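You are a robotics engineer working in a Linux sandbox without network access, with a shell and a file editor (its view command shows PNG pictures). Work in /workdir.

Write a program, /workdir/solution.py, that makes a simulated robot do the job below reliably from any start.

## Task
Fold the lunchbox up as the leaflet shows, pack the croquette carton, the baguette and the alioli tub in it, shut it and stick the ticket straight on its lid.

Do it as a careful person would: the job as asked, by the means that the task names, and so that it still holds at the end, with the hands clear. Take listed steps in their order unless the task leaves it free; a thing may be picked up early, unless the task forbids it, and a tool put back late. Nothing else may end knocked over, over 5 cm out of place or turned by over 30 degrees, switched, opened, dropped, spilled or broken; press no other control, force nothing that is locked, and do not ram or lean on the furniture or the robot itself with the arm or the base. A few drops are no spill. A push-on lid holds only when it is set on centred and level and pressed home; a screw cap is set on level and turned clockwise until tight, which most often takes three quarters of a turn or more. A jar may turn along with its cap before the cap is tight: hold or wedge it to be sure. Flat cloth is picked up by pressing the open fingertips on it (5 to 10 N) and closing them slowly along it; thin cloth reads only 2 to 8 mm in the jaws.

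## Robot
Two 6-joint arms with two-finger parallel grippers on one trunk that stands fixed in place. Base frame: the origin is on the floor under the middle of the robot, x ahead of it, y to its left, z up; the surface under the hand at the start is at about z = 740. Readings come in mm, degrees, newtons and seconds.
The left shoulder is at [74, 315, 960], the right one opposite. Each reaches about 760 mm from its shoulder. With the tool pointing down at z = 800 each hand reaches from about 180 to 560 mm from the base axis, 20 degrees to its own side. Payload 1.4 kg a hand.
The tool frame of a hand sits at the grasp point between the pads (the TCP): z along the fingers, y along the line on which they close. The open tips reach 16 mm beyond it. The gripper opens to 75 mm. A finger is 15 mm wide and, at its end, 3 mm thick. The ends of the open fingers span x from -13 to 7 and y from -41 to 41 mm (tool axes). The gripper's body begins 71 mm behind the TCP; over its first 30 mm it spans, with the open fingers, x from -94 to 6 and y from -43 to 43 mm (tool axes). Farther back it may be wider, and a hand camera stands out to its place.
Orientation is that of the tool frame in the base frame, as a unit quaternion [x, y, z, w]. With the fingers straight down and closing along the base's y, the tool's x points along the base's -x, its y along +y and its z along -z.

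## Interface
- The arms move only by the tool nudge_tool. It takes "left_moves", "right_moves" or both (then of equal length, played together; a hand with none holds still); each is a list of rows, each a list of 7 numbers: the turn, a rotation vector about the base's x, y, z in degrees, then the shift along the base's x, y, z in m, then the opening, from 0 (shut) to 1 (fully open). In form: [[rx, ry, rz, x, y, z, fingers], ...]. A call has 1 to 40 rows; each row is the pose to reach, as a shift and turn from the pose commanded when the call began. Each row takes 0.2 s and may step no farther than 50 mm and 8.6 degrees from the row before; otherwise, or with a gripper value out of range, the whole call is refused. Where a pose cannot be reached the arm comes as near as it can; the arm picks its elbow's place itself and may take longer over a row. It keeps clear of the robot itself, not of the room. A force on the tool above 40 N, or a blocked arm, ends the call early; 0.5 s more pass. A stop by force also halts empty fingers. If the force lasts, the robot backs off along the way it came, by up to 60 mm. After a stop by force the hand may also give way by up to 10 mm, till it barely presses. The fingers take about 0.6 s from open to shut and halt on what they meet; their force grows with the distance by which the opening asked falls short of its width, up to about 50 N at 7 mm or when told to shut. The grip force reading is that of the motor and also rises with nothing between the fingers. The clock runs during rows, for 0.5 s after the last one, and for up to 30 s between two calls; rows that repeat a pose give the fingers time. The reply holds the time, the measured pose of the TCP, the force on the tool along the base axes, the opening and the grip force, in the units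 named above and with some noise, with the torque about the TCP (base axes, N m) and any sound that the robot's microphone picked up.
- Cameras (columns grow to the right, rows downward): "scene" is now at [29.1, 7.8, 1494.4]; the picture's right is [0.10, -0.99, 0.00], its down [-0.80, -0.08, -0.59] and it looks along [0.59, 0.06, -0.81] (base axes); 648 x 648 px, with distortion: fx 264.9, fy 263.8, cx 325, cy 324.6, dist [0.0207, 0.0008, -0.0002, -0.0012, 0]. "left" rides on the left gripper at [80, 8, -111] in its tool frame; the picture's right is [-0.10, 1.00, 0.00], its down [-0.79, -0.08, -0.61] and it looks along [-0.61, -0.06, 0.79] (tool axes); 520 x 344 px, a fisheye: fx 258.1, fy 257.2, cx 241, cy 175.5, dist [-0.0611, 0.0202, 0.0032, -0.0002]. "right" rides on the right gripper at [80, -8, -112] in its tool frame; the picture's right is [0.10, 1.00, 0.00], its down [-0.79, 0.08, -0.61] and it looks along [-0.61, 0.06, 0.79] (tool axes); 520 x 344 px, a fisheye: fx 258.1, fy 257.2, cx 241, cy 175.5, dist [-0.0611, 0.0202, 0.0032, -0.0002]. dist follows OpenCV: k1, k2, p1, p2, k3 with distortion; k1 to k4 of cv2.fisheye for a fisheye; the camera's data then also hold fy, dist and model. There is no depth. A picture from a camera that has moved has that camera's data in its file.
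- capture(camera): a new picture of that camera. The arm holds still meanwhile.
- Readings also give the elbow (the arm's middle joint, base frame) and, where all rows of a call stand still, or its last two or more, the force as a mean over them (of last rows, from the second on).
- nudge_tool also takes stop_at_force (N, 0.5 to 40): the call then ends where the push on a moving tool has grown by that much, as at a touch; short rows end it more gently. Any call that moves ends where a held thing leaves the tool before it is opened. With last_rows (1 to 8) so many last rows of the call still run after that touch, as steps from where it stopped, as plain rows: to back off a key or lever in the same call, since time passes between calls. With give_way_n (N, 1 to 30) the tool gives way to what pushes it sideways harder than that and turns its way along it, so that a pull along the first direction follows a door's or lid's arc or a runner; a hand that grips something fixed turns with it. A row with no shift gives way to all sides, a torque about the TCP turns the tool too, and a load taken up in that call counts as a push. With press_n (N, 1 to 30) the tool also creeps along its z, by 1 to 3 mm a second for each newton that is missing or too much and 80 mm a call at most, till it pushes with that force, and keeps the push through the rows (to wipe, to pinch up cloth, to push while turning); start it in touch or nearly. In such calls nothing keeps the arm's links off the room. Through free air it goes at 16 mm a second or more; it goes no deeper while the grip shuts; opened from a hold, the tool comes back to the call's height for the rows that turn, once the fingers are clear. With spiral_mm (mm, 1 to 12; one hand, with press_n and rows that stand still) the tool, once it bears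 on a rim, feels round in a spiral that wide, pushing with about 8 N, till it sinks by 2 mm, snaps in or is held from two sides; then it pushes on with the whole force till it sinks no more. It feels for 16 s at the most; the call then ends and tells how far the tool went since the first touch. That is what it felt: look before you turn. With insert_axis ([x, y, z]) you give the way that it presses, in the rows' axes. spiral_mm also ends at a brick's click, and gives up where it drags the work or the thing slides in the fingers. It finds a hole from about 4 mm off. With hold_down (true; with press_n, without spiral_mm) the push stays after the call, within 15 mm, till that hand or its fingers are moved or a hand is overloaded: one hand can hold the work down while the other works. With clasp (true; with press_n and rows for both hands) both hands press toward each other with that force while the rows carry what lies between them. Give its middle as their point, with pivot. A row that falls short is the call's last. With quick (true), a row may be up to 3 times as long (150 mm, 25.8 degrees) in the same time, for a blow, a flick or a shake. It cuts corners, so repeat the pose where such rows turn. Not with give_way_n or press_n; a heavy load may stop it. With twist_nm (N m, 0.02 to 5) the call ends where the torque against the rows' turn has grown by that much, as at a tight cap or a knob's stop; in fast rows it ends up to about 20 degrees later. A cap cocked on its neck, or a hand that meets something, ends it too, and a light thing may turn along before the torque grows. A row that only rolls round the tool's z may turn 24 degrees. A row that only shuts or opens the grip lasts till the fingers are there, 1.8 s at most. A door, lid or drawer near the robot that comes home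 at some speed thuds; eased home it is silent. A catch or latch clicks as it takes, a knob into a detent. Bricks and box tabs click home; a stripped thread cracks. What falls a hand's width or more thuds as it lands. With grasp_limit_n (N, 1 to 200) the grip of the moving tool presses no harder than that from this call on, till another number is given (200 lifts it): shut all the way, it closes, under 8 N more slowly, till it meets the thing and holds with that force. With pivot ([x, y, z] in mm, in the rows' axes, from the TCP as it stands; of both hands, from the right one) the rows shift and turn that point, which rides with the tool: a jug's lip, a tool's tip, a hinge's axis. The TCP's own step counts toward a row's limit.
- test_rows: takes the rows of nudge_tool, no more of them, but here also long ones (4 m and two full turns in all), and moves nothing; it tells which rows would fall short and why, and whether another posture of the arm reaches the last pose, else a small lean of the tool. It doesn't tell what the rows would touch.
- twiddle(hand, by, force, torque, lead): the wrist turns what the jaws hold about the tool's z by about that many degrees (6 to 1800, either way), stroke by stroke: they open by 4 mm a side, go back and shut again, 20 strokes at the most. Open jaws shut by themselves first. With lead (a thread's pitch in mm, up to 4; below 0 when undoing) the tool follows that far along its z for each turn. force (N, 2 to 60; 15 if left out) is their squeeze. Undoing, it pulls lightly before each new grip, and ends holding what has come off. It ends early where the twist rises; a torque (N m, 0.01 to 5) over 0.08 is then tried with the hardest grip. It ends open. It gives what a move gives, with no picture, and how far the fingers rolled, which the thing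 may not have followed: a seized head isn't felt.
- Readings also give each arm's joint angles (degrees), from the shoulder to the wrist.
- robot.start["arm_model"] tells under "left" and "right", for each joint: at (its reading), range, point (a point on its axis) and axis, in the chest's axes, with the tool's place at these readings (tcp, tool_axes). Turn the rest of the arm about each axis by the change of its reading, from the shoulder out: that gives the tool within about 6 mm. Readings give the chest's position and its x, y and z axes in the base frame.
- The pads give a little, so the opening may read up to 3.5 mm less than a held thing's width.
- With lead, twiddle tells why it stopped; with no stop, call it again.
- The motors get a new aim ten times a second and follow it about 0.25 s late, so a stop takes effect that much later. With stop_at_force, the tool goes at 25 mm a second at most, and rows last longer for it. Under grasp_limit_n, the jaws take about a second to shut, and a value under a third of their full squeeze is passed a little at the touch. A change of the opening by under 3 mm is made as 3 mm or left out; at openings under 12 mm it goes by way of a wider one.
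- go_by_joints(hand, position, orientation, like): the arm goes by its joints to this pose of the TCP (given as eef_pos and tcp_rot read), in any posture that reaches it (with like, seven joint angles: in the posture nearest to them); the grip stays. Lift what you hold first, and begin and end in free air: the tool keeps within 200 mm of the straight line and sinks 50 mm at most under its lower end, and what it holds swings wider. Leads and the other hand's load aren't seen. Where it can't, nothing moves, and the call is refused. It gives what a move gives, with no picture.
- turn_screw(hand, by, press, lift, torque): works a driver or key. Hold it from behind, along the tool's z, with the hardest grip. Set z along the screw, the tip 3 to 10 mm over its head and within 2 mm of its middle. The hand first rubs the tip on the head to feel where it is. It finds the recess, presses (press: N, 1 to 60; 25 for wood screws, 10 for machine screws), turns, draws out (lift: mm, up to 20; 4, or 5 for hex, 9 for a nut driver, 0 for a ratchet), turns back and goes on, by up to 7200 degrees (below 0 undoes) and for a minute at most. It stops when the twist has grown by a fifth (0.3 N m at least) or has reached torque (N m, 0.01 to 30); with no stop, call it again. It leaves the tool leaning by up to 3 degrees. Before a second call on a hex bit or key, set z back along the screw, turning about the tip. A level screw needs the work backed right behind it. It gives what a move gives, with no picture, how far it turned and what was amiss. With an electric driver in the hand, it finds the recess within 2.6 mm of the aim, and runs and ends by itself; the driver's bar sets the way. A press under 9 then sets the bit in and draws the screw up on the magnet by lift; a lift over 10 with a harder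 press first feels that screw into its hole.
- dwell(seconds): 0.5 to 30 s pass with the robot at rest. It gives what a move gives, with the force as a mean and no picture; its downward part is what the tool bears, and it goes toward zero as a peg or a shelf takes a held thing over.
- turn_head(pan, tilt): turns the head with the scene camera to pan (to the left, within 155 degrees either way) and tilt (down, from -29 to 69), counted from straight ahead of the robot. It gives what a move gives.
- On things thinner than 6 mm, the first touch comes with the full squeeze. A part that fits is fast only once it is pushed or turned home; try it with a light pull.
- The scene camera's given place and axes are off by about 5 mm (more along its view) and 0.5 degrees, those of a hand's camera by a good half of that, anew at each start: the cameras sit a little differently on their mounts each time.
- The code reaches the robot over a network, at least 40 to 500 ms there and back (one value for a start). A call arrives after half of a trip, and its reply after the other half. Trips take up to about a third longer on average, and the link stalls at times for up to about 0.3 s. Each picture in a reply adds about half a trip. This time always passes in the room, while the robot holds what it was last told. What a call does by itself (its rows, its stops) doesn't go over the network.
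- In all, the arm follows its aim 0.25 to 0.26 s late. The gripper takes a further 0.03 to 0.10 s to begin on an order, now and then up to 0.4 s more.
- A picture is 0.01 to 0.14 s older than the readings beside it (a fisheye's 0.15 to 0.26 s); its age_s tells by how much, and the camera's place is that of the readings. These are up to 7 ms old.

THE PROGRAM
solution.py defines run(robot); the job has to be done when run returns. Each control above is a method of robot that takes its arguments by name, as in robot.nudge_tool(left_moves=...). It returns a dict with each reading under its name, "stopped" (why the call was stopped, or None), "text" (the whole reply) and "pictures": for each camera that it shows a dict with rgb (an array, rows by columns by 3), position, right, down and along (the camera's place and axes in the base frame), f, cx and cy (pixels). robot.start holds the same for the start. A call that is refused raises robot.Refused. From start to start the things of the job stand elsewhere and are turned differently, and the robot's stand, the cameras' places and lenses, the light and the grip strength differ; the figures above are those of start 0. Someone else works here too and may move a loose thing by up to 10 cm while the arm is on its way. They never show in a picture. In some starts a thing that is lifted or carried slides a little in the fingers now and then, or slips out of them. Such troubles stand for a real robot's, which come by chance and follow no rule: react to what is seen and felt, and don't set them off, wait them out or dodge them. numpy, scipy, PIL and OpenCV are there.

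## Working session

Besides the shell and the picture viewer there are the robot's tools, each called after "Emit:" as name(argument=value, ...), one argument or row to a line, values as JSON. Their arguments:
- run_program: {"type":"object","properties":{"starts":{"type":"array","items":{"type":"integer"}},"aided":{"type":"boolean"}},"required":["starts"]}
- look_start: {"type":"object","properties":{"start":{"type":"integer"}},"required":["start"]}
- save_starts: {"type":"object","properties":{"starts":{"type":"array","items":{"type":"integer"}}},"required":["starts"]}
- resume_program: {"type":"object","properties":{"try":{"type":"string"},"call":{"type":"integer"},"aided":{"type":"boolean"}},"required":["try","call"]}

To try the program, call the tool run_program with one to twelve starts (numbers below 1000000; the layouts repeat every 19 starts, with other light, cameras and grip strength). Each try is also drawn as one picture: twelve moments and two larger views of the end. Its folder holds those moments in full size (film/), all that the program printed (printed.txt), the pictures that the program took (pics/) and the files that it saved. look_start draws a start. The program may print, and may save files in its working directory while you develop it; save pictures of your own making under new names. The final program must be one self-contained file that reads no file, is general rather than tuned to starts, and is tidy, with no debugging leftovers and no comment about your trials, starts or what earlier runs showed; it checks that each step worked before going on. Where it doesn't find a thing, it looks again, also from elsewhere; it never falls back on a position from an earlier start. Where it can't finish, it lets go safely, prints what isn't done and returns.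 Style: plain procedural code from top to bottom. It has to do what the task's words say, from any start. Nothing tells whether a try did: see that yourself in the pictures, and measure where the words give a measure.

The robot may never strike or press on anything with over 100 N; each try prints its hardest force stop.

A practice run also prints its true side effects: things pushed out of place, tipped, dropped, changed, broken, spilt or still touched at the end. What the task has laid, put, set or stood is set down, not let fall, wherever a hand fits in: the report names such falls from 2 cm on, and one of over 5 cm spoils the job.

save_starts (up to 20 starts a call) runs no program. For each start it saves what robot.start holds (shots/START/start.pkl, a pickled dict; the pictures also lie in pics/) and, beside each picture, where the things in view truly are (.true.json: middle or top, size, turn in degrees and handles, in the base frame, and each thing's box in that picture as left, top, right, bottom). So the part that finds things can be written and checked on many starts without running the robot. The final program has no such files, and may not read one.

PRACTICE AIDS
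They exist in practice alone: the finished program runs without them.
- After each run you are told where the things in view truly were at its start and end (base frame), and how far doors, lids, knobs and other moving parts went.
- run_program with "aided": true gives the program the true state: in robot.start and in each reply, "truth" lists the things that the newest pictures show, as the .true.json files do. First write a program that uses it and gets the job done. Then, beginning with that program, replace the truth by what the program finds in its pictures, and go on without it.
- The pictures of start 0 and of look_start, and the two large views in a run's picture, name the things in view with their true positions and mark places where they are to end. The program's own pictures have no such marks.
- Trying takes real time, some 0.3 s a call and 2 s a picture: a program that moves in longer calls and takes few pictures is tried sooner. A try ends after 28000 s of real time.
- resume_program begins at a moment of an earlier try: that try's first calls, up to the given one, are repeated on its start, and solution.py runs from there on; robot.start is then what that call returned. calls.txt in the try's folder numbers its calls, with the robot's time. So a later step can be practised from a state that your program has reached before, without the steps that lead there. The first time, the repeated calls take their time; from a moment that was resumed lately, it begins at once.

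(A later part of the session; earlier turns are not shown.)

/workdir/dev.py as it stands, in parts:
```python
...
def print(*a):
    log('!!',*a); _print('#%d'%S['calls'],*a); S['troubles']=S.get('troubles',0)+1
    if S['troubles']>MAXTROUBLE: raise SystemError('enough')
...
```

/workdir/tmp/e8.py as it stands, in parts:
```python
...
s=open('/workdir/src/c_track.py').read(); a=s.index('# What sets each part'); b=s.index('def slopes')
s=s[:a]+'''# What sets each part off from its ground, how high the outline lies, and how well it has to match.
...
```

View /workdir/runs/111_start228/film.png

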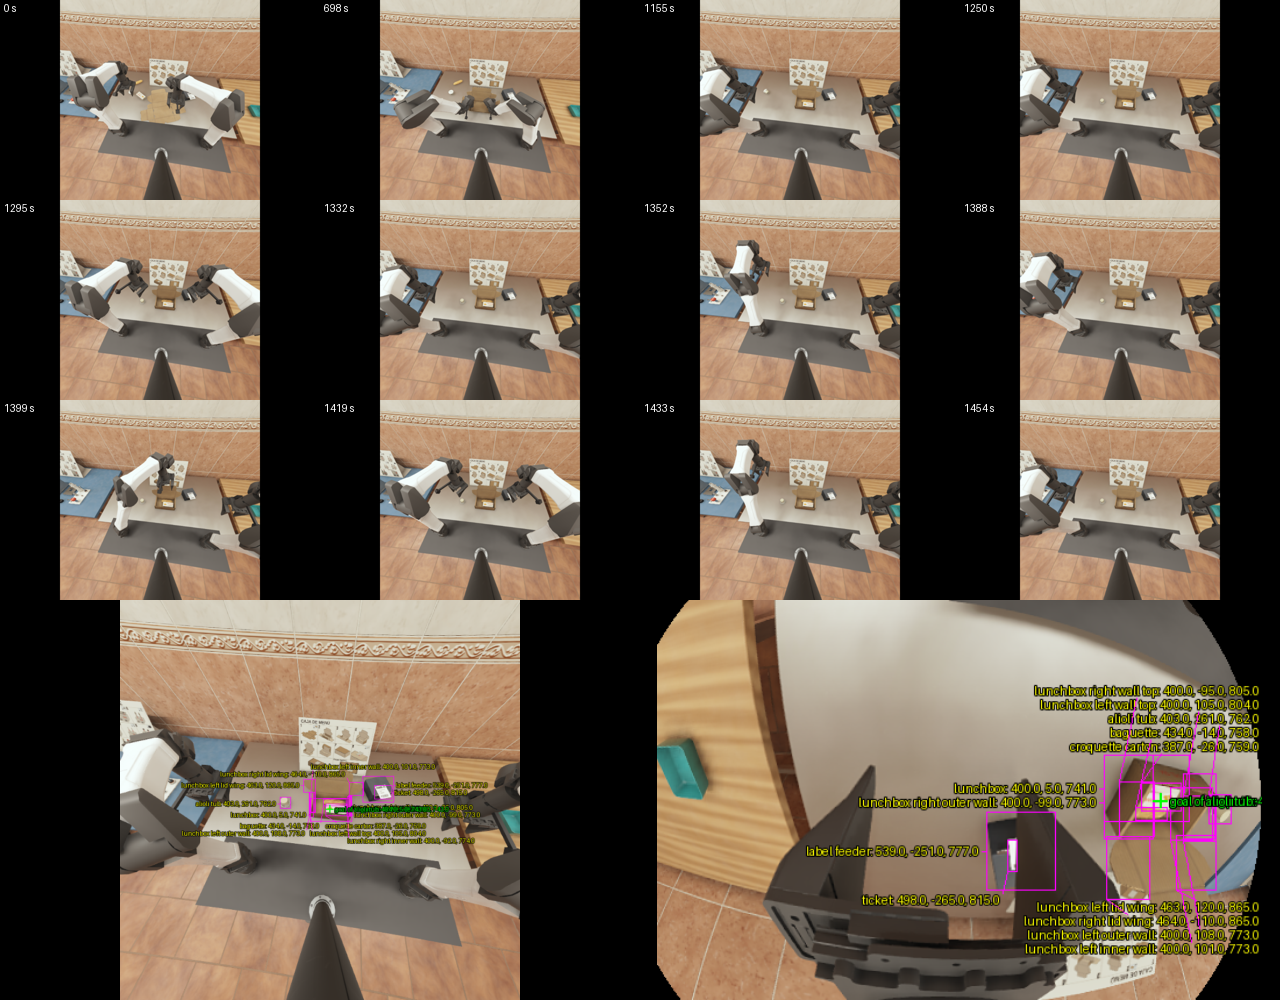

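```bash
cd /workdir && sed -n 868,1008p solution.py; python3 - <<'EOF'
import cv2, numpy as np, glob, os
d='runs/111_start228/pics/'
print(' '.join(sorted([os.path.basename(p)[:-4] for p in glob.glob(d+'*.png') if 740<int(os.path.basename(p).split('_')[0])<856], key=lambda s:int(s.split('_')[0]))))
a=cv2.imread(d+'1005_scene.png')[270:390,210:392]; a=cv2.resize(a,(520,344),interpolation=cv2.INTER_CUBIC)
ims=[a]+[cv2.imread(d+f'{n}_left.png') for n in (1010,1013,1016,1019,1022)]
cv2.imwrite('tmp/v.png',np.vstack([np.hstack(ims[:3]),np.hstack(ims[3:])]))
EOF
```

```text
    for _, box, folds in matches:
        S.update(box=box, folds=folds)
        share = fit_views(views, [name for name in PANELS if name in names or name == "base" and fold(name) > 5], 2)
        if share > best[0]:
            best = (share, S["box"], S["folds"])
        if share > 0.8:
            break
    share, S["box"], S["folds"] = best
    accept(share)


# ---------------------------------------------------------------- finding the other things

# What sets each part off from its ground, how high the outline lies, and how well it has to match.
LOOKS = {"baguette": (["crust"], 13.5, 0.55), "croquette carton": (["white"], 32, 0.89), "alioli tub": (["white"], 43, 0.89),
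         "toppled tub": (["white", "crust"], 29, 0.38), "ticket": (["white"], 75, 0.89)}
SQUARENESS = {"baguette": 2.6, "croquette carton": 20, "alioli tub": 2, "ticket": 20}
TOPPLE = 76


def slopes(image):
    return np.array(np.gradient(cv2.GaussianBlur(np.float32(image), (0, 0), 1)))


def tub_figures(R, margin, step, sight):
    """The white and the yellow part of the tub, turned by R about its lid, as they look along this line of sight."""
    around, figure = np.arange(0, 360, 10), np.zeros((2 * margin + 1, 2 * margin + 1, 3), np.uint8)
    white, yellow = (255, 0, 0), (0, 255, 0)
    parts = [((-40, 19), (-16, 22), yellow), ((-16, 22), (0, 24), white), ((-3, 28), (3, 28), white)]
    for *rings, colour in parts[::1 if sight @ R[:, 2] < 0 else -1]:
        points = np.concatenate([np.c_[r * cos(around), r * sin(around), np.full(36, z)] for z, r in rings]) @ R.T
        points = margin + (points - points[:, 2:] * sight / sight[2])[:, 1::-1] / step
        cv2.fillConvexPoly(figure, cv2.convexHull(np.int32(16 * points)), colour, cv2.LINE_AA, 4)
    return [figure[..., 0] / 255, figure[..., 1] / 255]


def figures_of(name, yaw, margin, step, sight):
    """How each part of a thing fills the cells of a level plane around its place."""
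    if name == "toppled tub":
        return tub_figures(turned(yaw) @ rot([0, TOPPLE, 0]), margin, step, sight)
    size, power, cells = SIZES[name], SQUARENESS[name], step * np.moveaxis(np.mgrid[-margin:margin + 1, -margin:margin + 1], 0, -1)
    radius = (np.abs(cells @ turned(yaw)[:2, :2] / size[:2] * 2) ** power).sum(-1) ** (1 / power)
    return [np.clip(0.5 + (1 - radius) * size[1] / 2 / step, 0, 1)]


def match_thing(view, name, middle, reach, yaws, step, raised=0.0):
    """The place within reach where the picture's slopes follow the thing's outline best, and how well (over 1 is good)."""
    keys, height, least = LOOKS[name]
    low, margin, fields, best = middle[:2] - reach - 72, int(72 / step), [], (-1, middle)
    for key in keys:
        plan, clear = plan_view(view, key, low, middle[:2] + reach + 73, height + raised, step)
        clear, field = cv2.erode(clear, np.ones((3, 3))), slopes(plan) / step
        fields += list(field * clear / np.hypot(np.hypot(*field), 0.015))
    for yaw in yaws:
        outlines = [slopes(figure) for figure in figures_of(name, yaw, margin, step, above(middle, height) - view["pose"][0])]
        weight = sum(np.hypot(*outline) for outline in outlines)
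        score = sum(cv2.matchTemplate(f, o, cv2.TM_CCORR) for f, o in zip(fields, np.concatenate(outlines)))
        score /= least * (0.8 * cv2.matchTemplate(clear, weight, cv2.TM_CCORR) + 0.2 * weight.sum())
        if score.max() > best[0]:
            best = (score.max(), vec(*(low + step * (margin + np.array(np.unravel_index(score.argmax(), score.shape)))), yaw))
    return best


def find_thing(view, name, middle, reach, turn, raised=0.0):
    turns = np.zeros(1) if name == "alioli tub" else np.linspace(-1, 1, 31)
    place = match_thing(view, name, middle, reach, middle[2] + turn * turns, 2, raised)[1]
    score, place = match_thing(view, name, place, 4, place[2] + 5 * turns[::2], 1, raised)
    return score, place


def note_thing(name, place):
    if name == "ticket":
        place = vec(*place[:2], wrapped(place[2], 180))
        S["things"]["feeder"] = place + 43 * vec(cos(place[2]), sin(place[2]), 0)
    S["things"][name] = place


def is_toppled(name):
    return name == "alioli tub" and S["toppled"]


def find_tub(view, middle):
    """If the tub is not seen standing, it may lie on its side where the table has grown whitest since it last stood."""
    score, place = find_thing(view, "alioli tub", middle, 350, 0)
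    S["toppled"] = False
    if score > 1:
        S["table"] = view["white"]
    elif "table" in S:
        low = middle[:2] - 380
        gain, clear = plan_view(dict(view, gain=view["white"] - S["table"]), "gain", low, low + 760, 29, 4)
        gain = cv2.GaussianBlur(gain * cv2.erode(clear, np.ones((7, 7))), (0, 0), 2.5)
        near = vec(*(low + 4 * np.array(np.unravel_index(gain.argmax(), gain.shape))), 0)
        score, place = find_thing(view, "toppled tub", near, 45, 180)
        S["toppled"] = score > 1
    return score, place


def find_things(*names):
    """Looks for the things from the head; for one that is not seen, a hand goes to look from other places."""
    park(*HANDS)
    view = snap("scene")
    for name in names:
        hand = "right" if name == "ticket" else "left"
        middle = vec(500, 270 * SIDE[hand], 0)
        score, place = find_tub(view, middle) if name == "alioli tub" else find_thing(view, name, middle, 350, 90)
        for x, y in ((330, 230), (330, 450), (520, 400), (520, 180), (400, 0)):
            if score > 1:
                break
            lookout = vec(x, y * SIDE[hand], 0)
            go(hand, hover(hand, above(lookout, 260), attitude(180, -10)), way(rows=3))
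            score, place = find_thing(snap("scene"), name, (middle + lookout) / 2, 320, 90)
            if score <= 1:
                score, place = find_thing(snap(hand), name, lookout + (60, 0, 0), 160, 90)
        require(score > 1, "the " + name + " was not found")
        note_thing(name, place)


def spot(hand, name):
    """Looks at the thing once more from close by. Glare may hide it there, so a place that the head has confirmed is not doubted again."""
    before = S["things"][name]
    take(S["robot"].dwell(seconds=0.5))
    for camera in (hand, "scene"):
        view = snap(camera)
        score, place = find_thing(view, "toppled tub" if is_toppled(name) else name, before, 20, 12)
        if score > 1 and norm(place - before) < 16:
            note_thing(name, place)
            return
        sight = unit(above(before, SIZES[name][2]) - view["pose"][0])
        if score > 0.6 and norm(cross(sight, above(place, 0) - above(before, 0))) < 8:
            return
    if norm((S["doubted"] - before)[:2]) > 10:
        S["doubted"] = before
        raise Trouble("the " + name + " has moved")


# ---------------------------------------------------------------- folding the tray
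# A crease springs back by almost half, so ears are folded right over, and walls are held until the sides lock them.

WALL_SPRING = 0.006
LATCHED_FOLDS = {"outer": 90, "top": 93, "inner": 87, "front ear": 90, "back ear": 90}

744_scene 745_left 746_right 747_scene 748_scene 750_scene 753_left 756_left 761_left 768_left 788_scene 791_scene 792_left 793_right 795_scene 798_left 799_scene 807_scene 810_scene 811_left 812_right 814_scene 817_left 820_left 821_scene 825_left 826_scene 833_left 834_scene 852_scene 854_scene 855_left
```

View /workdir/tmp/v.png

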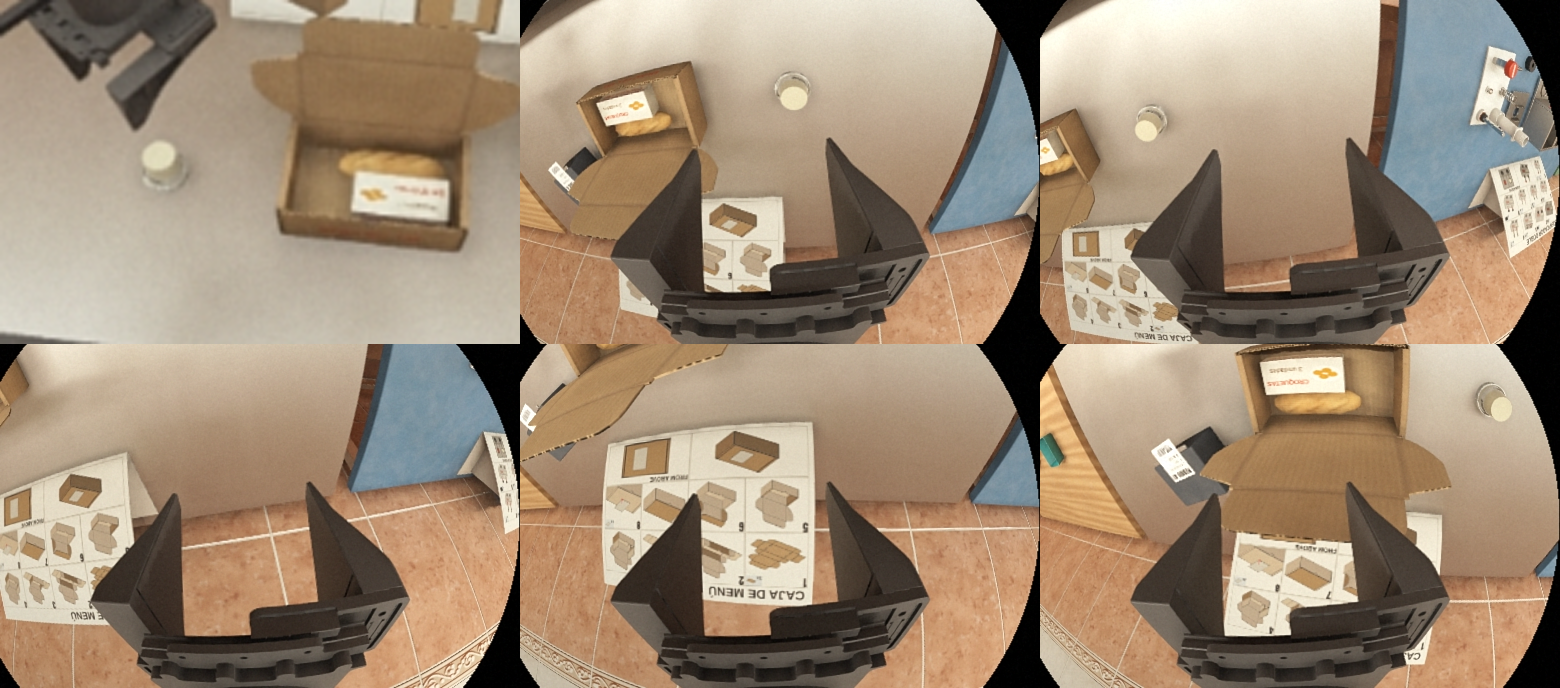

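```bash
cd /workdir && sed -n 1470,1745p solution.py; sed -n 750,856p runs/111_start228/calls.txt | awk '{printf "%s:%s:%s ", $1,$2,substr($4,1,3)}'; python3 - <<'EOF'
import cv2, numpy as np, glob, os
d='runs/111_start228/pics/'
def sc(n):
    a=cv2.imread(d+f'{n}_scene.png')[250:370,180:362]; a=cv2.resize(a,(520,344),interpolation=cv2.INTER_CUBIC); cv2.putText(a,str(n),(5,25),0,.9,(0,0,255),2); return a
def l(n):
    a=cv2.imread(d+f'{n}_left.png'); cv2.putText(a,str(n),(5,25),0,.9,(0,0,255),2); return a
ims=[l(761),l(768),sc(795),l(798),sc(814),l(817),l(820),l(825),l(833)]
cv2.imwrite('tmp/v.png',np.vstack([np.hstack(ims[i:i+3]) for i in (0,3,6)]))
EOF
```

```text
    move({hand: [on_wall(hand, 52, speed=30), way(rows=2), way(gap=28, rows=3)] for hand in HANDS})
    move({hand: [on_wall(hand, 76, speed=50), way(at(-35, SIDE[hand] * 130, 170))] for hand in HANDS}, 200)
    look()


# ---------------------------------------------------------------- the food

# The squeeze that each bears, how high the fingertips take it, its place in the box, the hand's lean there,
# and how far beyond its middle the fingertips may lie on it to draw it nearer.
FOODS = {"baguette": dict(squeeze=5, height=6.5, place=(32, -16), lean=17, beyond=(28, 20)),
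         "croquette carton": dict(squeeze=7.5, height=21, place=(-15, -30), lean=2, beyond=(7, -8, -20)),
         "alioli tub": dict(squeeze=7.5, height=30, place=(-14, 59), lean=5, beyond=(7, -8, -20))}


def from_shoulder(p):
    return norm(p[:2] - S["left"]["points"][0][:2])


def others_on_table(name):
    return [other for other in FOODS if other != name and other not in S["packed"]]


def room_around(name, rims):
    """How far the food lies from these rims and from the other food."""
    place = S["things"][name]
    cloud = block(-SIZES[name] / 2, SIZES[name] / 2, 9) @ turned(place[2]).T + above(place, 20)
    return min([distance_to(name, rims)] + [distance_to(other, cloud) for other in others_on_table(name)])


def lane(name):
    """Points on the way from the food to the left arm."""
    return np.linspace(above(S["things"][name], 20), vec(380, 300, TABLE + 20), 20)


def lies_in_box(name):
    return latched("left") and np.all(np.abs(in_box(above(S["things"][name], 0))[:2]) < (60, 95))


def fits(name, p, R, gap, margin=10, spare=12):
    """Whether the left hand gets there with reach to spare, and without touching the robot, the lunchbox or other food."""
    cloud, frames = hand_cloud(p, R, gap), panel_frames(S["box"], S["folds"])
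    rims, spokes = box_rims(frames), ((p - 100 * R[:, 2], cloud), (p, cloud[(cloud - p) @ R[:, 2] > -20]))
    return (np.all((cloud[:, 0] > 200) | (cloud[:, 2] > 875)) and cloud[:, 2].min() > TABLE
            and all(distance_to(other, cloud) > 3 for other in others_on_table(name))
            and all(first_hit(frames, hub, ends - hub)[0].min() > 1 for hub, ends in spokes)
            and np.all(norm(rims[rims[:, 2] > TABLE + 8, None] - cloud) > margin)
            and posture("left", p + (spare, 0, 0), R) is not None and posture("left", p - 45 * R[:, 2] + 25 * UP, R) is not None)


def grasp_pose(name, bottom, camera, swing, lean=0):
    height = FOODS[name]["height"] + 4 * sin(swing) + 8 * abs(sin(lean))
    return bottom + turned(camera) @ vec(-9 * sin(swing), 0, height), attitude(camera, swing, lean)


def bottom_of(name):
    """Where the food rests; for the toppled tub, where it would stand if it were righted about its lid."""
    return above(S["things"][name], 3 * lies_in_box(name) - 11 * is_toppled(name))


def upright_swing(name, camera, swing):
    """The swing at which food that is taken with this azimuth and swing is upright."""
    return swing - TOPPLE * is_toppled(name) * np.sign(cos(camera - S["things"][name][2]))


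def lean_in_box(p):
    return np.clip(10 + in_box(p)[0] / 2, 0, 17)


def hand_angles(name, ahead, askew):
    """The azimuths and swings with which the hand may take the food, the best first."""
    turns = sorted((wrapped(S["things"][name][2] + askew + k - ahead) for k in (0, 180)), key=abs)
    if is_toppled(name):
        return sorted(((ahead + turn, swing) for swing in range(-24, 55, 6) for turn in turns),
                      key=lambda angles: abs(upright_swing(name, *angles) - 15))
    if name == "alioli tub":
        turns = [0, -30, 30, -60, 60, -90, 90]
    return [(ahead + turn, swing) for swing in (*range(12, 55, 6), 0, -12) for turn in turns]


def plan_grasp(name):
    """The azimuth, swing, lean and gap with which the left hand can take the food, or None."""
    p, width = bottom_of(name), SIZES[name][1]
    ahead, choices = bearing("left", p), [(0, 0, 75, 10), (0, 0, width + 14, 10), (0, 0, width + 8, 3)]
    if lies_in_box(name):
        ahead = S["box"][2] + 90
        choices = [(askew, lean_in_box(p) + more, min(75, width + room + askew / 2), 0)
                   for askew in (0, 10, 20, 30) for room in (14, 10, 6) for more in (0, 5)]
    for askew, lean, gap, margin in choices:
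        for camera, swing in hand_angles(name, ahead, askew):
            if fits(name, *grasp_pose(name, p, camera, swing, lean), gap, margin):
                return camera, swing, lean, gap
    return None


def reaching(ahead, roll, slant):
    """The tool slanted toward that azimuth with its camera below, or rolled aside (1 or -1) so that it can lie flatter."""
    return attitude(ahead + 90 * roll, 0, -roll * slant) if roll else attitude(ahead, slant)


def plan_drag(name):
    """The gap and the poses with which the left fingertips draw the food, by its top, to where it can be taken, or None."""
    start, rims = S["things"][name], box_rims(panel_frames(S["box"], S["folds"]))
    if lies_in_box(name):
        (u, v), top = FOODS[name]["place"], SIZES[name][2] + 3 + 11 * is_toppled(name)
        path = np.linspace(above(start, top), at(min(u + 5, 6), v, top), 5)
        return (22, [(p, held(90, 16, lean_in_box(p))) for p in path]) if norm(path[-1] - path[0]) > 8 else None
    ahead, room = bearing("left", above(start, 0)), min(12, room_around(name, rims) - 2)
    touches = ((turned(ahead) @ vec(-far, 0, SIZES[name][2] + 2 - max(0, far - 20)), roll, slant, gap)
               for far in FOODS[name]["beyond"] for roll, gap in ((0, 22), (1, 0), (-1, 0)) for slant in range(24, 81, 4))
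    goals = sorted((vec(x, y, start[2]) for x in (425, 385) for y in range(270, 471, 40)), key=lambda goal: norm(goal - start))
    for touch, roll, slant, gap in touches:
        if fits(name, above(start, 0) + touch, reaching(ahead, roll, slant), gap, spare=2):
            break
    else:
        return None
    for goal in goals:
        poses = []
        for k in np.linspace(0, 1, 9):
            S["things"][name] = start + (goal - start) * k
            pose = (above(S["things"][name], 0) + touch, reaching(ahead, roll, slant + (24 - slant) * k))
            if room_around(name, rims) > room and fits(name, *pose, gap, spare=2):
                poses.append(pose)
        good = len(poses) == 9 and norm(goal - start) > 45 and plan_grasp(name)
        S["things"][name] = start
        if good:
            return gap, poses[:4] if roll else poses
    return None


def drag(name, gap, poses):
    (p, R), (end, R_end) = poses[0], poses[-1]
    go("left", *travel("left", above(p - 70 * R[:, 2], 130), R, gap), hover("left", p - 40 * R[:, 2] + 25 * UP, R, speed=100), squeeze=200)
    if not lies_in_box(name):
        spot("left", name)
    go("left", way(above(p, max(SIZES[name][2], p[2] - TABLE) + 10), R, speed=50))
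    settle("left", 2)
    go("left", way(p, speed=20), way(force=-2.5 * UP, rows=4))
    rise = max(0, (tip_pose("left")[0] - p)[2]) * UP
    go("left", *[way(point + rise, R, force=unit(end - p) - 2.5 * UP, speed=80) for point, R in poses[1:]], way(force=-2 * UP, rows=2))
    go("left", way(rows=2), way(end + 25 * UP, speed=50), hover("left", above(end, 130), R_end))


def get_at(name):
    """Plans a grasp of the food. If there is none, it first draws the food nearer or sets other food aside."""
    movable = others_on_table(name)
    for _ in range(6):
        find_things(name, *others_on_table(name))
        if lies_in_box(name):
            look()
        plan = plan_grasp(name)
        if plan:
            return plan
        plan = plan_drag(name)
        if plan:
            drag(name, *plan)
            continue
        movable.sort(key=lambda other: distance_to(other, lane(name)))
        other = next((other for other in movable if plan_grasp(other) or plan_drag(other)), None)
        if not other or lies_in_box(name):
            break
        movable.remove(other)
        set_aside(other)
    S["fallen"] = None
    raise Trouble("the fingers cannot get at the " + name)


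def shut_gently(name):
    """Closes the fingers softly until they meet the food, and only then squeezes as hard as it bears."""
    for _ in range(7):
        before = gap_of("left")
        go("left", way(gap=0, rows=4), squeeze=0.7 * FOODS[name]["squeeze"])
        if before - gap_of("left") < 1:
            break
    go("left", way(rows=2), squeeze=FOODS[name]["squeeze"])


def holds(name):
    return gap_of("left") > 0.55 * SIZES[name][1]


def pick(name):
    """Takes the food up in the left hand, and notes the swing at which to set it down."""
    camera, swing, lean, gap = get_at(name)
    p, R = grasp_pose(name, bottom_of(name), camera, swing, lean)
    go("left", *travel("left", above(p - 60 * R[:, 2], 140), R, gap), way(p - 45 * R[:, 2] + 30 * UP, R), squeeze=200)
    yaw, on_table = S["things"][name][2], not lies_in_box(name)
    if on_table:
        spot("left", name)
    for back, speed in ((35, 60), (18, 40), (0, 30)):
        p, R = grasp_pose(name, bottom_of(name), camera + wrapped(S["things"][name][2] - yaw, 180), swing, lean)
        go("left", way(p - back * R[:, 2], R, speed=speed))
        if on_table:
            spot("left", name)
        require((tip_pose("left")[0] - goal_pose("left")[0])[2] < 8, "the hand met something on its way to the " + name)
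        settle("left")
    shut_gently(name)
    require(holds(name), "the fingers missed the " + name)
    S["left"].update(load=name, swing=np.clip(upright_swing(name, camera, swing), -18, 54))
    S["fallen"] = None
    if on_table:
        go("left", way(p + 25 * UP, speed=40), hover("left", p + 55 * UP - 25 * R[:, 2] * (1, 1, 0), R, speed=80))
    else:
        go("left", way(p + 25 * UP, speed=40), way(above(p, 110), speed=80), way(at(-15, 200, 110), held(90, swing), speed=130))


def check_hold():
    require(holds(S["left"]["load"]), "something slipped out of the fingers")


def carry(p, R):
    go("left", *travel("left", p, R, speed=130))
    check_hold()


def set_down(p, R, *via):
    settle("left", 1.5)
    follow("left", *[way(point, R, 0, speed=30) for point in (*via, p + UP)], limit=2, stride=18)
    check_hold()
    S["left"]["load"] = None
    go("left", way(gap=gap_of("left") + 6, rows=3), squeeze=200)
    go("left", way(p - 25 * R[:, 2], speed=30), way(p - 75 * R[:, 2], speed=80), way(above(p - 75 * R[:, 2], 130)))


def footprint():
    """The rims of the blank all along its way from where it lies to where it is folded."""
    boxes = [*np.linspace(S["box"], vec(325, 0, 0) + S["station"], 12), *np.linspace(vec(325, 0, 0), vec(405, 0, 0), 4) + S["station"]]
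    return np.concatenate([box_rims(panel_frames(box, {"back": 35 * (k > 12)})) for k, box in enumerate(boxes)])


def free_place(name, swing):
    """A place near the left arm that is clear of the lunchbox, of the other food and, if it can be, of the lanes to that food."""
    rims = box_rims(panel_frames(S["box"], S["folds"])) if fold("left outer") > 70 else footprint()
    best = (0, None)
    for y in range(260, 501, 20):
        for x in range(500, 319, -30):
            S["things"][name] = vec(x, y, 0)
            room = min(35, room_around(name, rims))
            score = room + 0.3 * min([125] + [distance_to(name, lane(other)) for other in others_on_table(name)])
            if room > 0 and score > best[0] and fits(name, *grasp_pose(name, vec(x, y, TABLE), 180, swing), 75):
                best = (score, vec(x, y, 0))
    require(best[0], "there is no room for the " + name)
    return best[1]


def put_on_table():
    name, swing = S["left"]["load"], S["left"]["swing"]
    S["things"][name] = free_place(name, swing)
    p, R = grasp_pose(name, above(S["things"][name], 0), 180, swing)
    carry(above(p, goal_pose("left")[0][2] - TABLE), R)
    set_down(p, R)


def set_aside(name):
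    pick(name)
    put_on_table()


def in_the_way():
    """The food that lies too near the blank's way, the nearest first. Where food could not be moved, less room has to do."""
    rims, room = footprint(), min(28, 40 - 5 * S["attempt"])
    return sorted((name for name in FOODS if distance_to(name, rims) < room), key=lambda name: from_shoulder(S["things"][name]))


def clear_table():
    """Chooses where to fold, clear of the robot and the feeder, and moves the food that lies there."""
    find_things(*FOODS, "ticket")
    offsets = [(true_chain(hand, q)[0] - chain(hand, q)[0])[0] for hand in HANDS for q in [posture(hand, vec(350, 0, 760), attitude(180))]]
    for y in range(0, 41, 10):
        S["station"] = vec(max(offsets[0] - 2, offsets[1] - 10, -5), y, 0)
        if distance_to("feeder", box_rims(panel_frames(vec(400, 0, 0) + S["station"], {}))) > 40:
            break
    for _ in range(5):
        if in_the_way():
            set_aside(in_the_way()[0])
            find_things(*FOODS)

750:1127.4:cap 751:1130.4:nud 752:1131.6:dwe 753:1131.9:cap 754:1132.4:cap 755:1132.8:cap 756:1135.9:nud 757:1136.2:cap 758:1140.5:nud 759:1141.7:dwe 760:1142.0:cap 761:1142.6:cap 762:1144.2:nud 763:1145.4:nud 764:1146.8:nud 765:1148.2:nud 766:1149.6:nud 767:1151.0:nud 768:1154.3:nud 769:1154.5:cap 770:1157.5:nud 771:1158.7:dwe 772:1159.0:cap 773:1159.4:cap 774:1159.9:cap 775:1163.0:nud 776:1163.3:cap 777:1168.4:nud 778:1169.7:dwe 779:1170.0:cap 780:1171.9:nud 781:1173.2:dwe 782:1173.4:cap 783:1174.1:cap 784:1175.4:nud 785:1176.8:nud 786:1178.1:dwe 787:1178.3:cap 788:1179.0:cap 789:1180.3:nud 790:1181.3:nud 791:1182.3:nud 792:1183.3:nud 793:1184.9:nud 794:1186.2:dwe 795:1186.4:cap 796:1187.1:cap 797:1188.4:nud 798:1190.0:nud 799:1191.6:nud 800:1193.2:nud 801:1194.4:nud 802:1196.6:nud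 803:1201.5:nud 804:1202.5:nud 805:1203.5:nud 806:1204.5:nud 807:1205.5:nud 808:1207.1:nud 809:1208.7:nud 810:1210.3:nud 811:1211.7:nud 812:1214.5:nud 813:1218.6:nud 814:1218.9:cap 815:1221.9:nud 816:1222.2:cap 817:1222.7:cap 818:1225.5:nud 819:1225.7:cap 820:1226.2:cap 821:1229.3:nud 822:1229.5:cap 823:1230.0:cap 824:1233.1:nud 825:1233.3:cap 826:1233.8:cap 827:1236.7:nud 828:1236.9:cap 829:1237.4:cap 830:1238.8:nud 831:1239.9:nud 832:1241.3:nud 833:1242.8:nud 834:1244.3:nud 835:1245.7:nud 836:1250.0:nud 837:1250.2:cap 838:1253.2:nud 839:1254.5:dwe 840:1254.7:cap 841:1255.2:cap 842:1255.6:cap 843:1256.4:cap 844:1259.2:nud 845:1259.5:cap 846:1262.6:nud 847:1262.9:cap 848:1263.3:cap 849:1266.1:nud 850:1266.4:cap 851:1266.9:cap 852:1269.9:nud 853:1270.2:cap 854:1270.7:cap 855:1273.7:nud 856:1274.0:cap 
```

View /workdir/tmp/v.png

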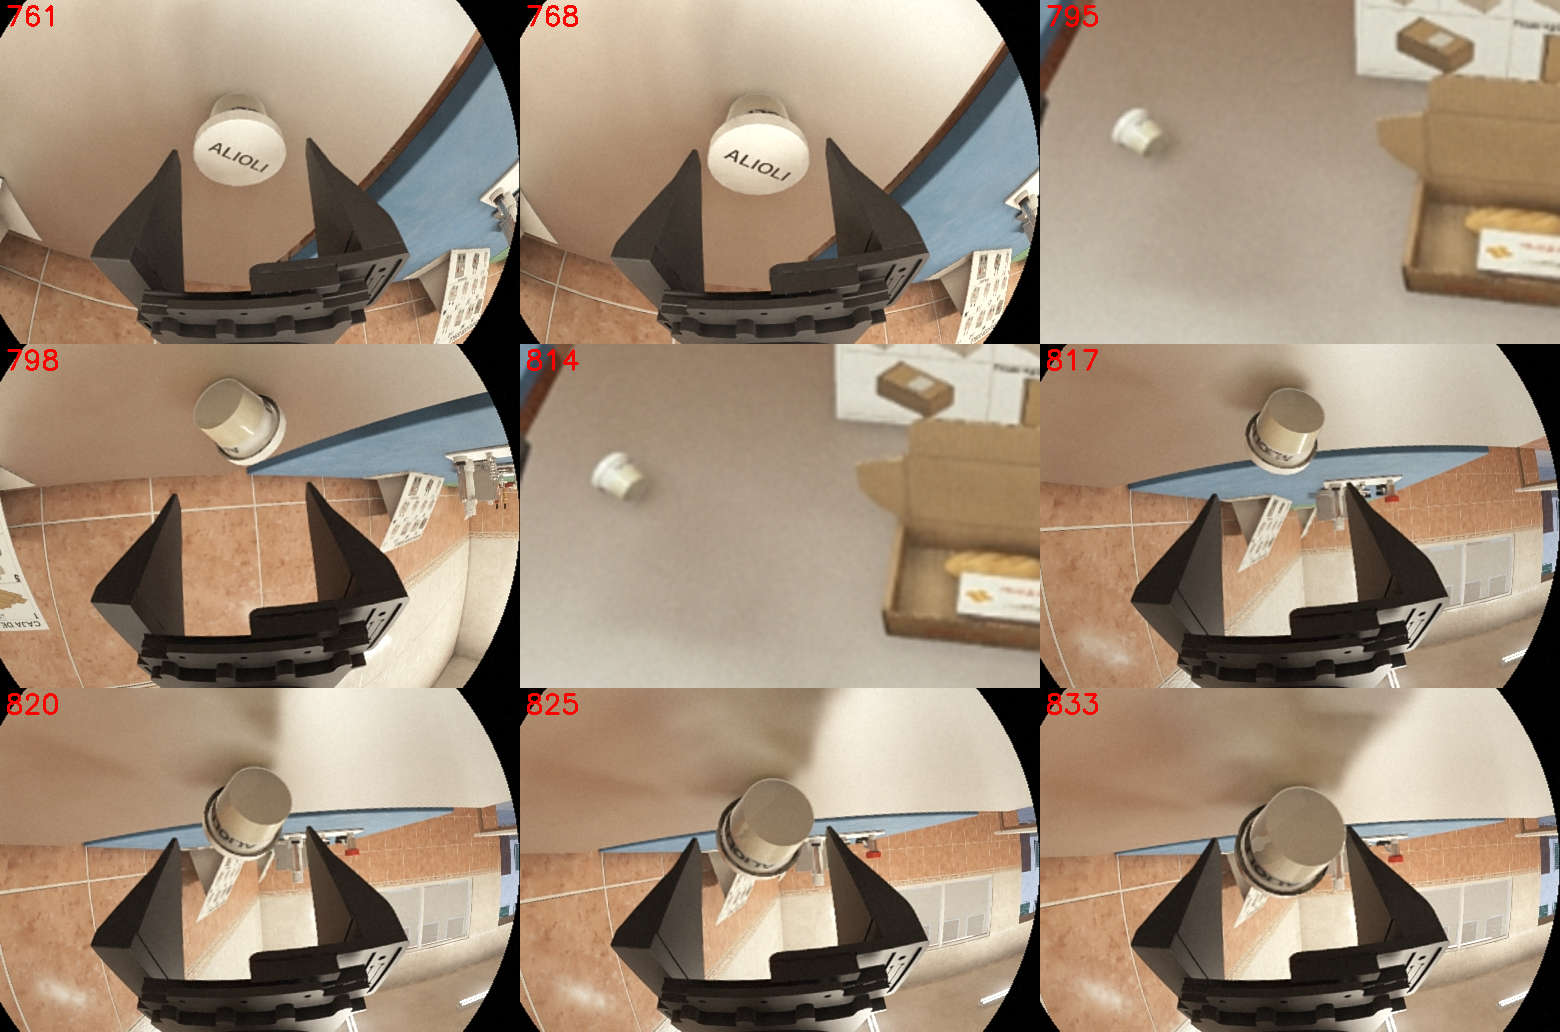

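```bash
cd /workdir; cat mk.py; ls src; cat src/dev*.py | head -170; ls data | head -40
```

```text
import sys,glob,base64,pickle,argparse,re
p=argparse.ArgumentParser(); p.add_argument('--first',type=int,default=0); p.add_argument('--last',type=int,default=99); p.add_argument('--run'); p.add_argument('--cheat',default=''); p.add_argument('--trouble',type=int,default=99); p.add_argument('--final',action='store_true')
p.add_argument('--extra'); p.add_argument('--cached',action='store_true'); a=p.parse_args(); state=''; cals={}
if a.cached:
    import os,numpy as np
    if os.path.exists('data/calcache.pkl'): cals=pickle.load(open('data/calcache.pkl','rb'))
    for f in glob.glob('runs/*/ckpt_3.pkl'):
        c=pickle.load(open(f,'rb'))
        if 'key' not in c or 'calibrated' not in c['left']: continue
        k=c.get('key') or str(np.array(c['left']['at']).round(1).tolist())+str(round(next(v for v in pickle.load(open(f.replace('ckpt_3','data'),'rb'))['views'] if v['camera']=='left')['pic']['f'],1))
        cals[k]=[c[h]['calibration'].round(3).tolist() for h in ('left','right')]
    pickle.dump(cals,open('data/calcache.pkl','wb'))
s=''.join(open(f).read() for f in sorted(glob.glob('src/*.py')))
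if a.final: s=''.join(l for l in s.splitlines(True) if not l.lstrip().startswith('probe('))
else:
    if a.first:
        b=open('runs/%s/ckpt_%d.pkl'%(a.run,a.first),'rb').read(); state=base64.b64encode(b).decode(); print('resume',a.run,'call',pickle.loads(b)['calls'])
    s+=f'\nCALS={cals}\nFIRST,LAST,MAXTROUBLE,CHEAT,STATE={a.first},{a.last},{a.trouble},{a.cheat.split(",")},"{state}"\n'+open('dev.py').read()
s+=open(a.extra).read() if a.extra else ''
compile(s,'s','exec'); open('solution.py','w').write(s)
a_motion.py
b_model.py
c_sight.py
c_track.py
d_tray.py
e_pack.py
f_lid.py
g_ticket.py
h_run.py
c1.pkl
calcache.pkl
cals.pkl
final_095.py
final_110.py
r
src_100
src_106
src_107b
src_110
ticket_reach.pkl
tour0.pkl
tour1.pkl
tour5.pkl
tour6.pklcat: 'src/dev*.py': No such file or directory
```

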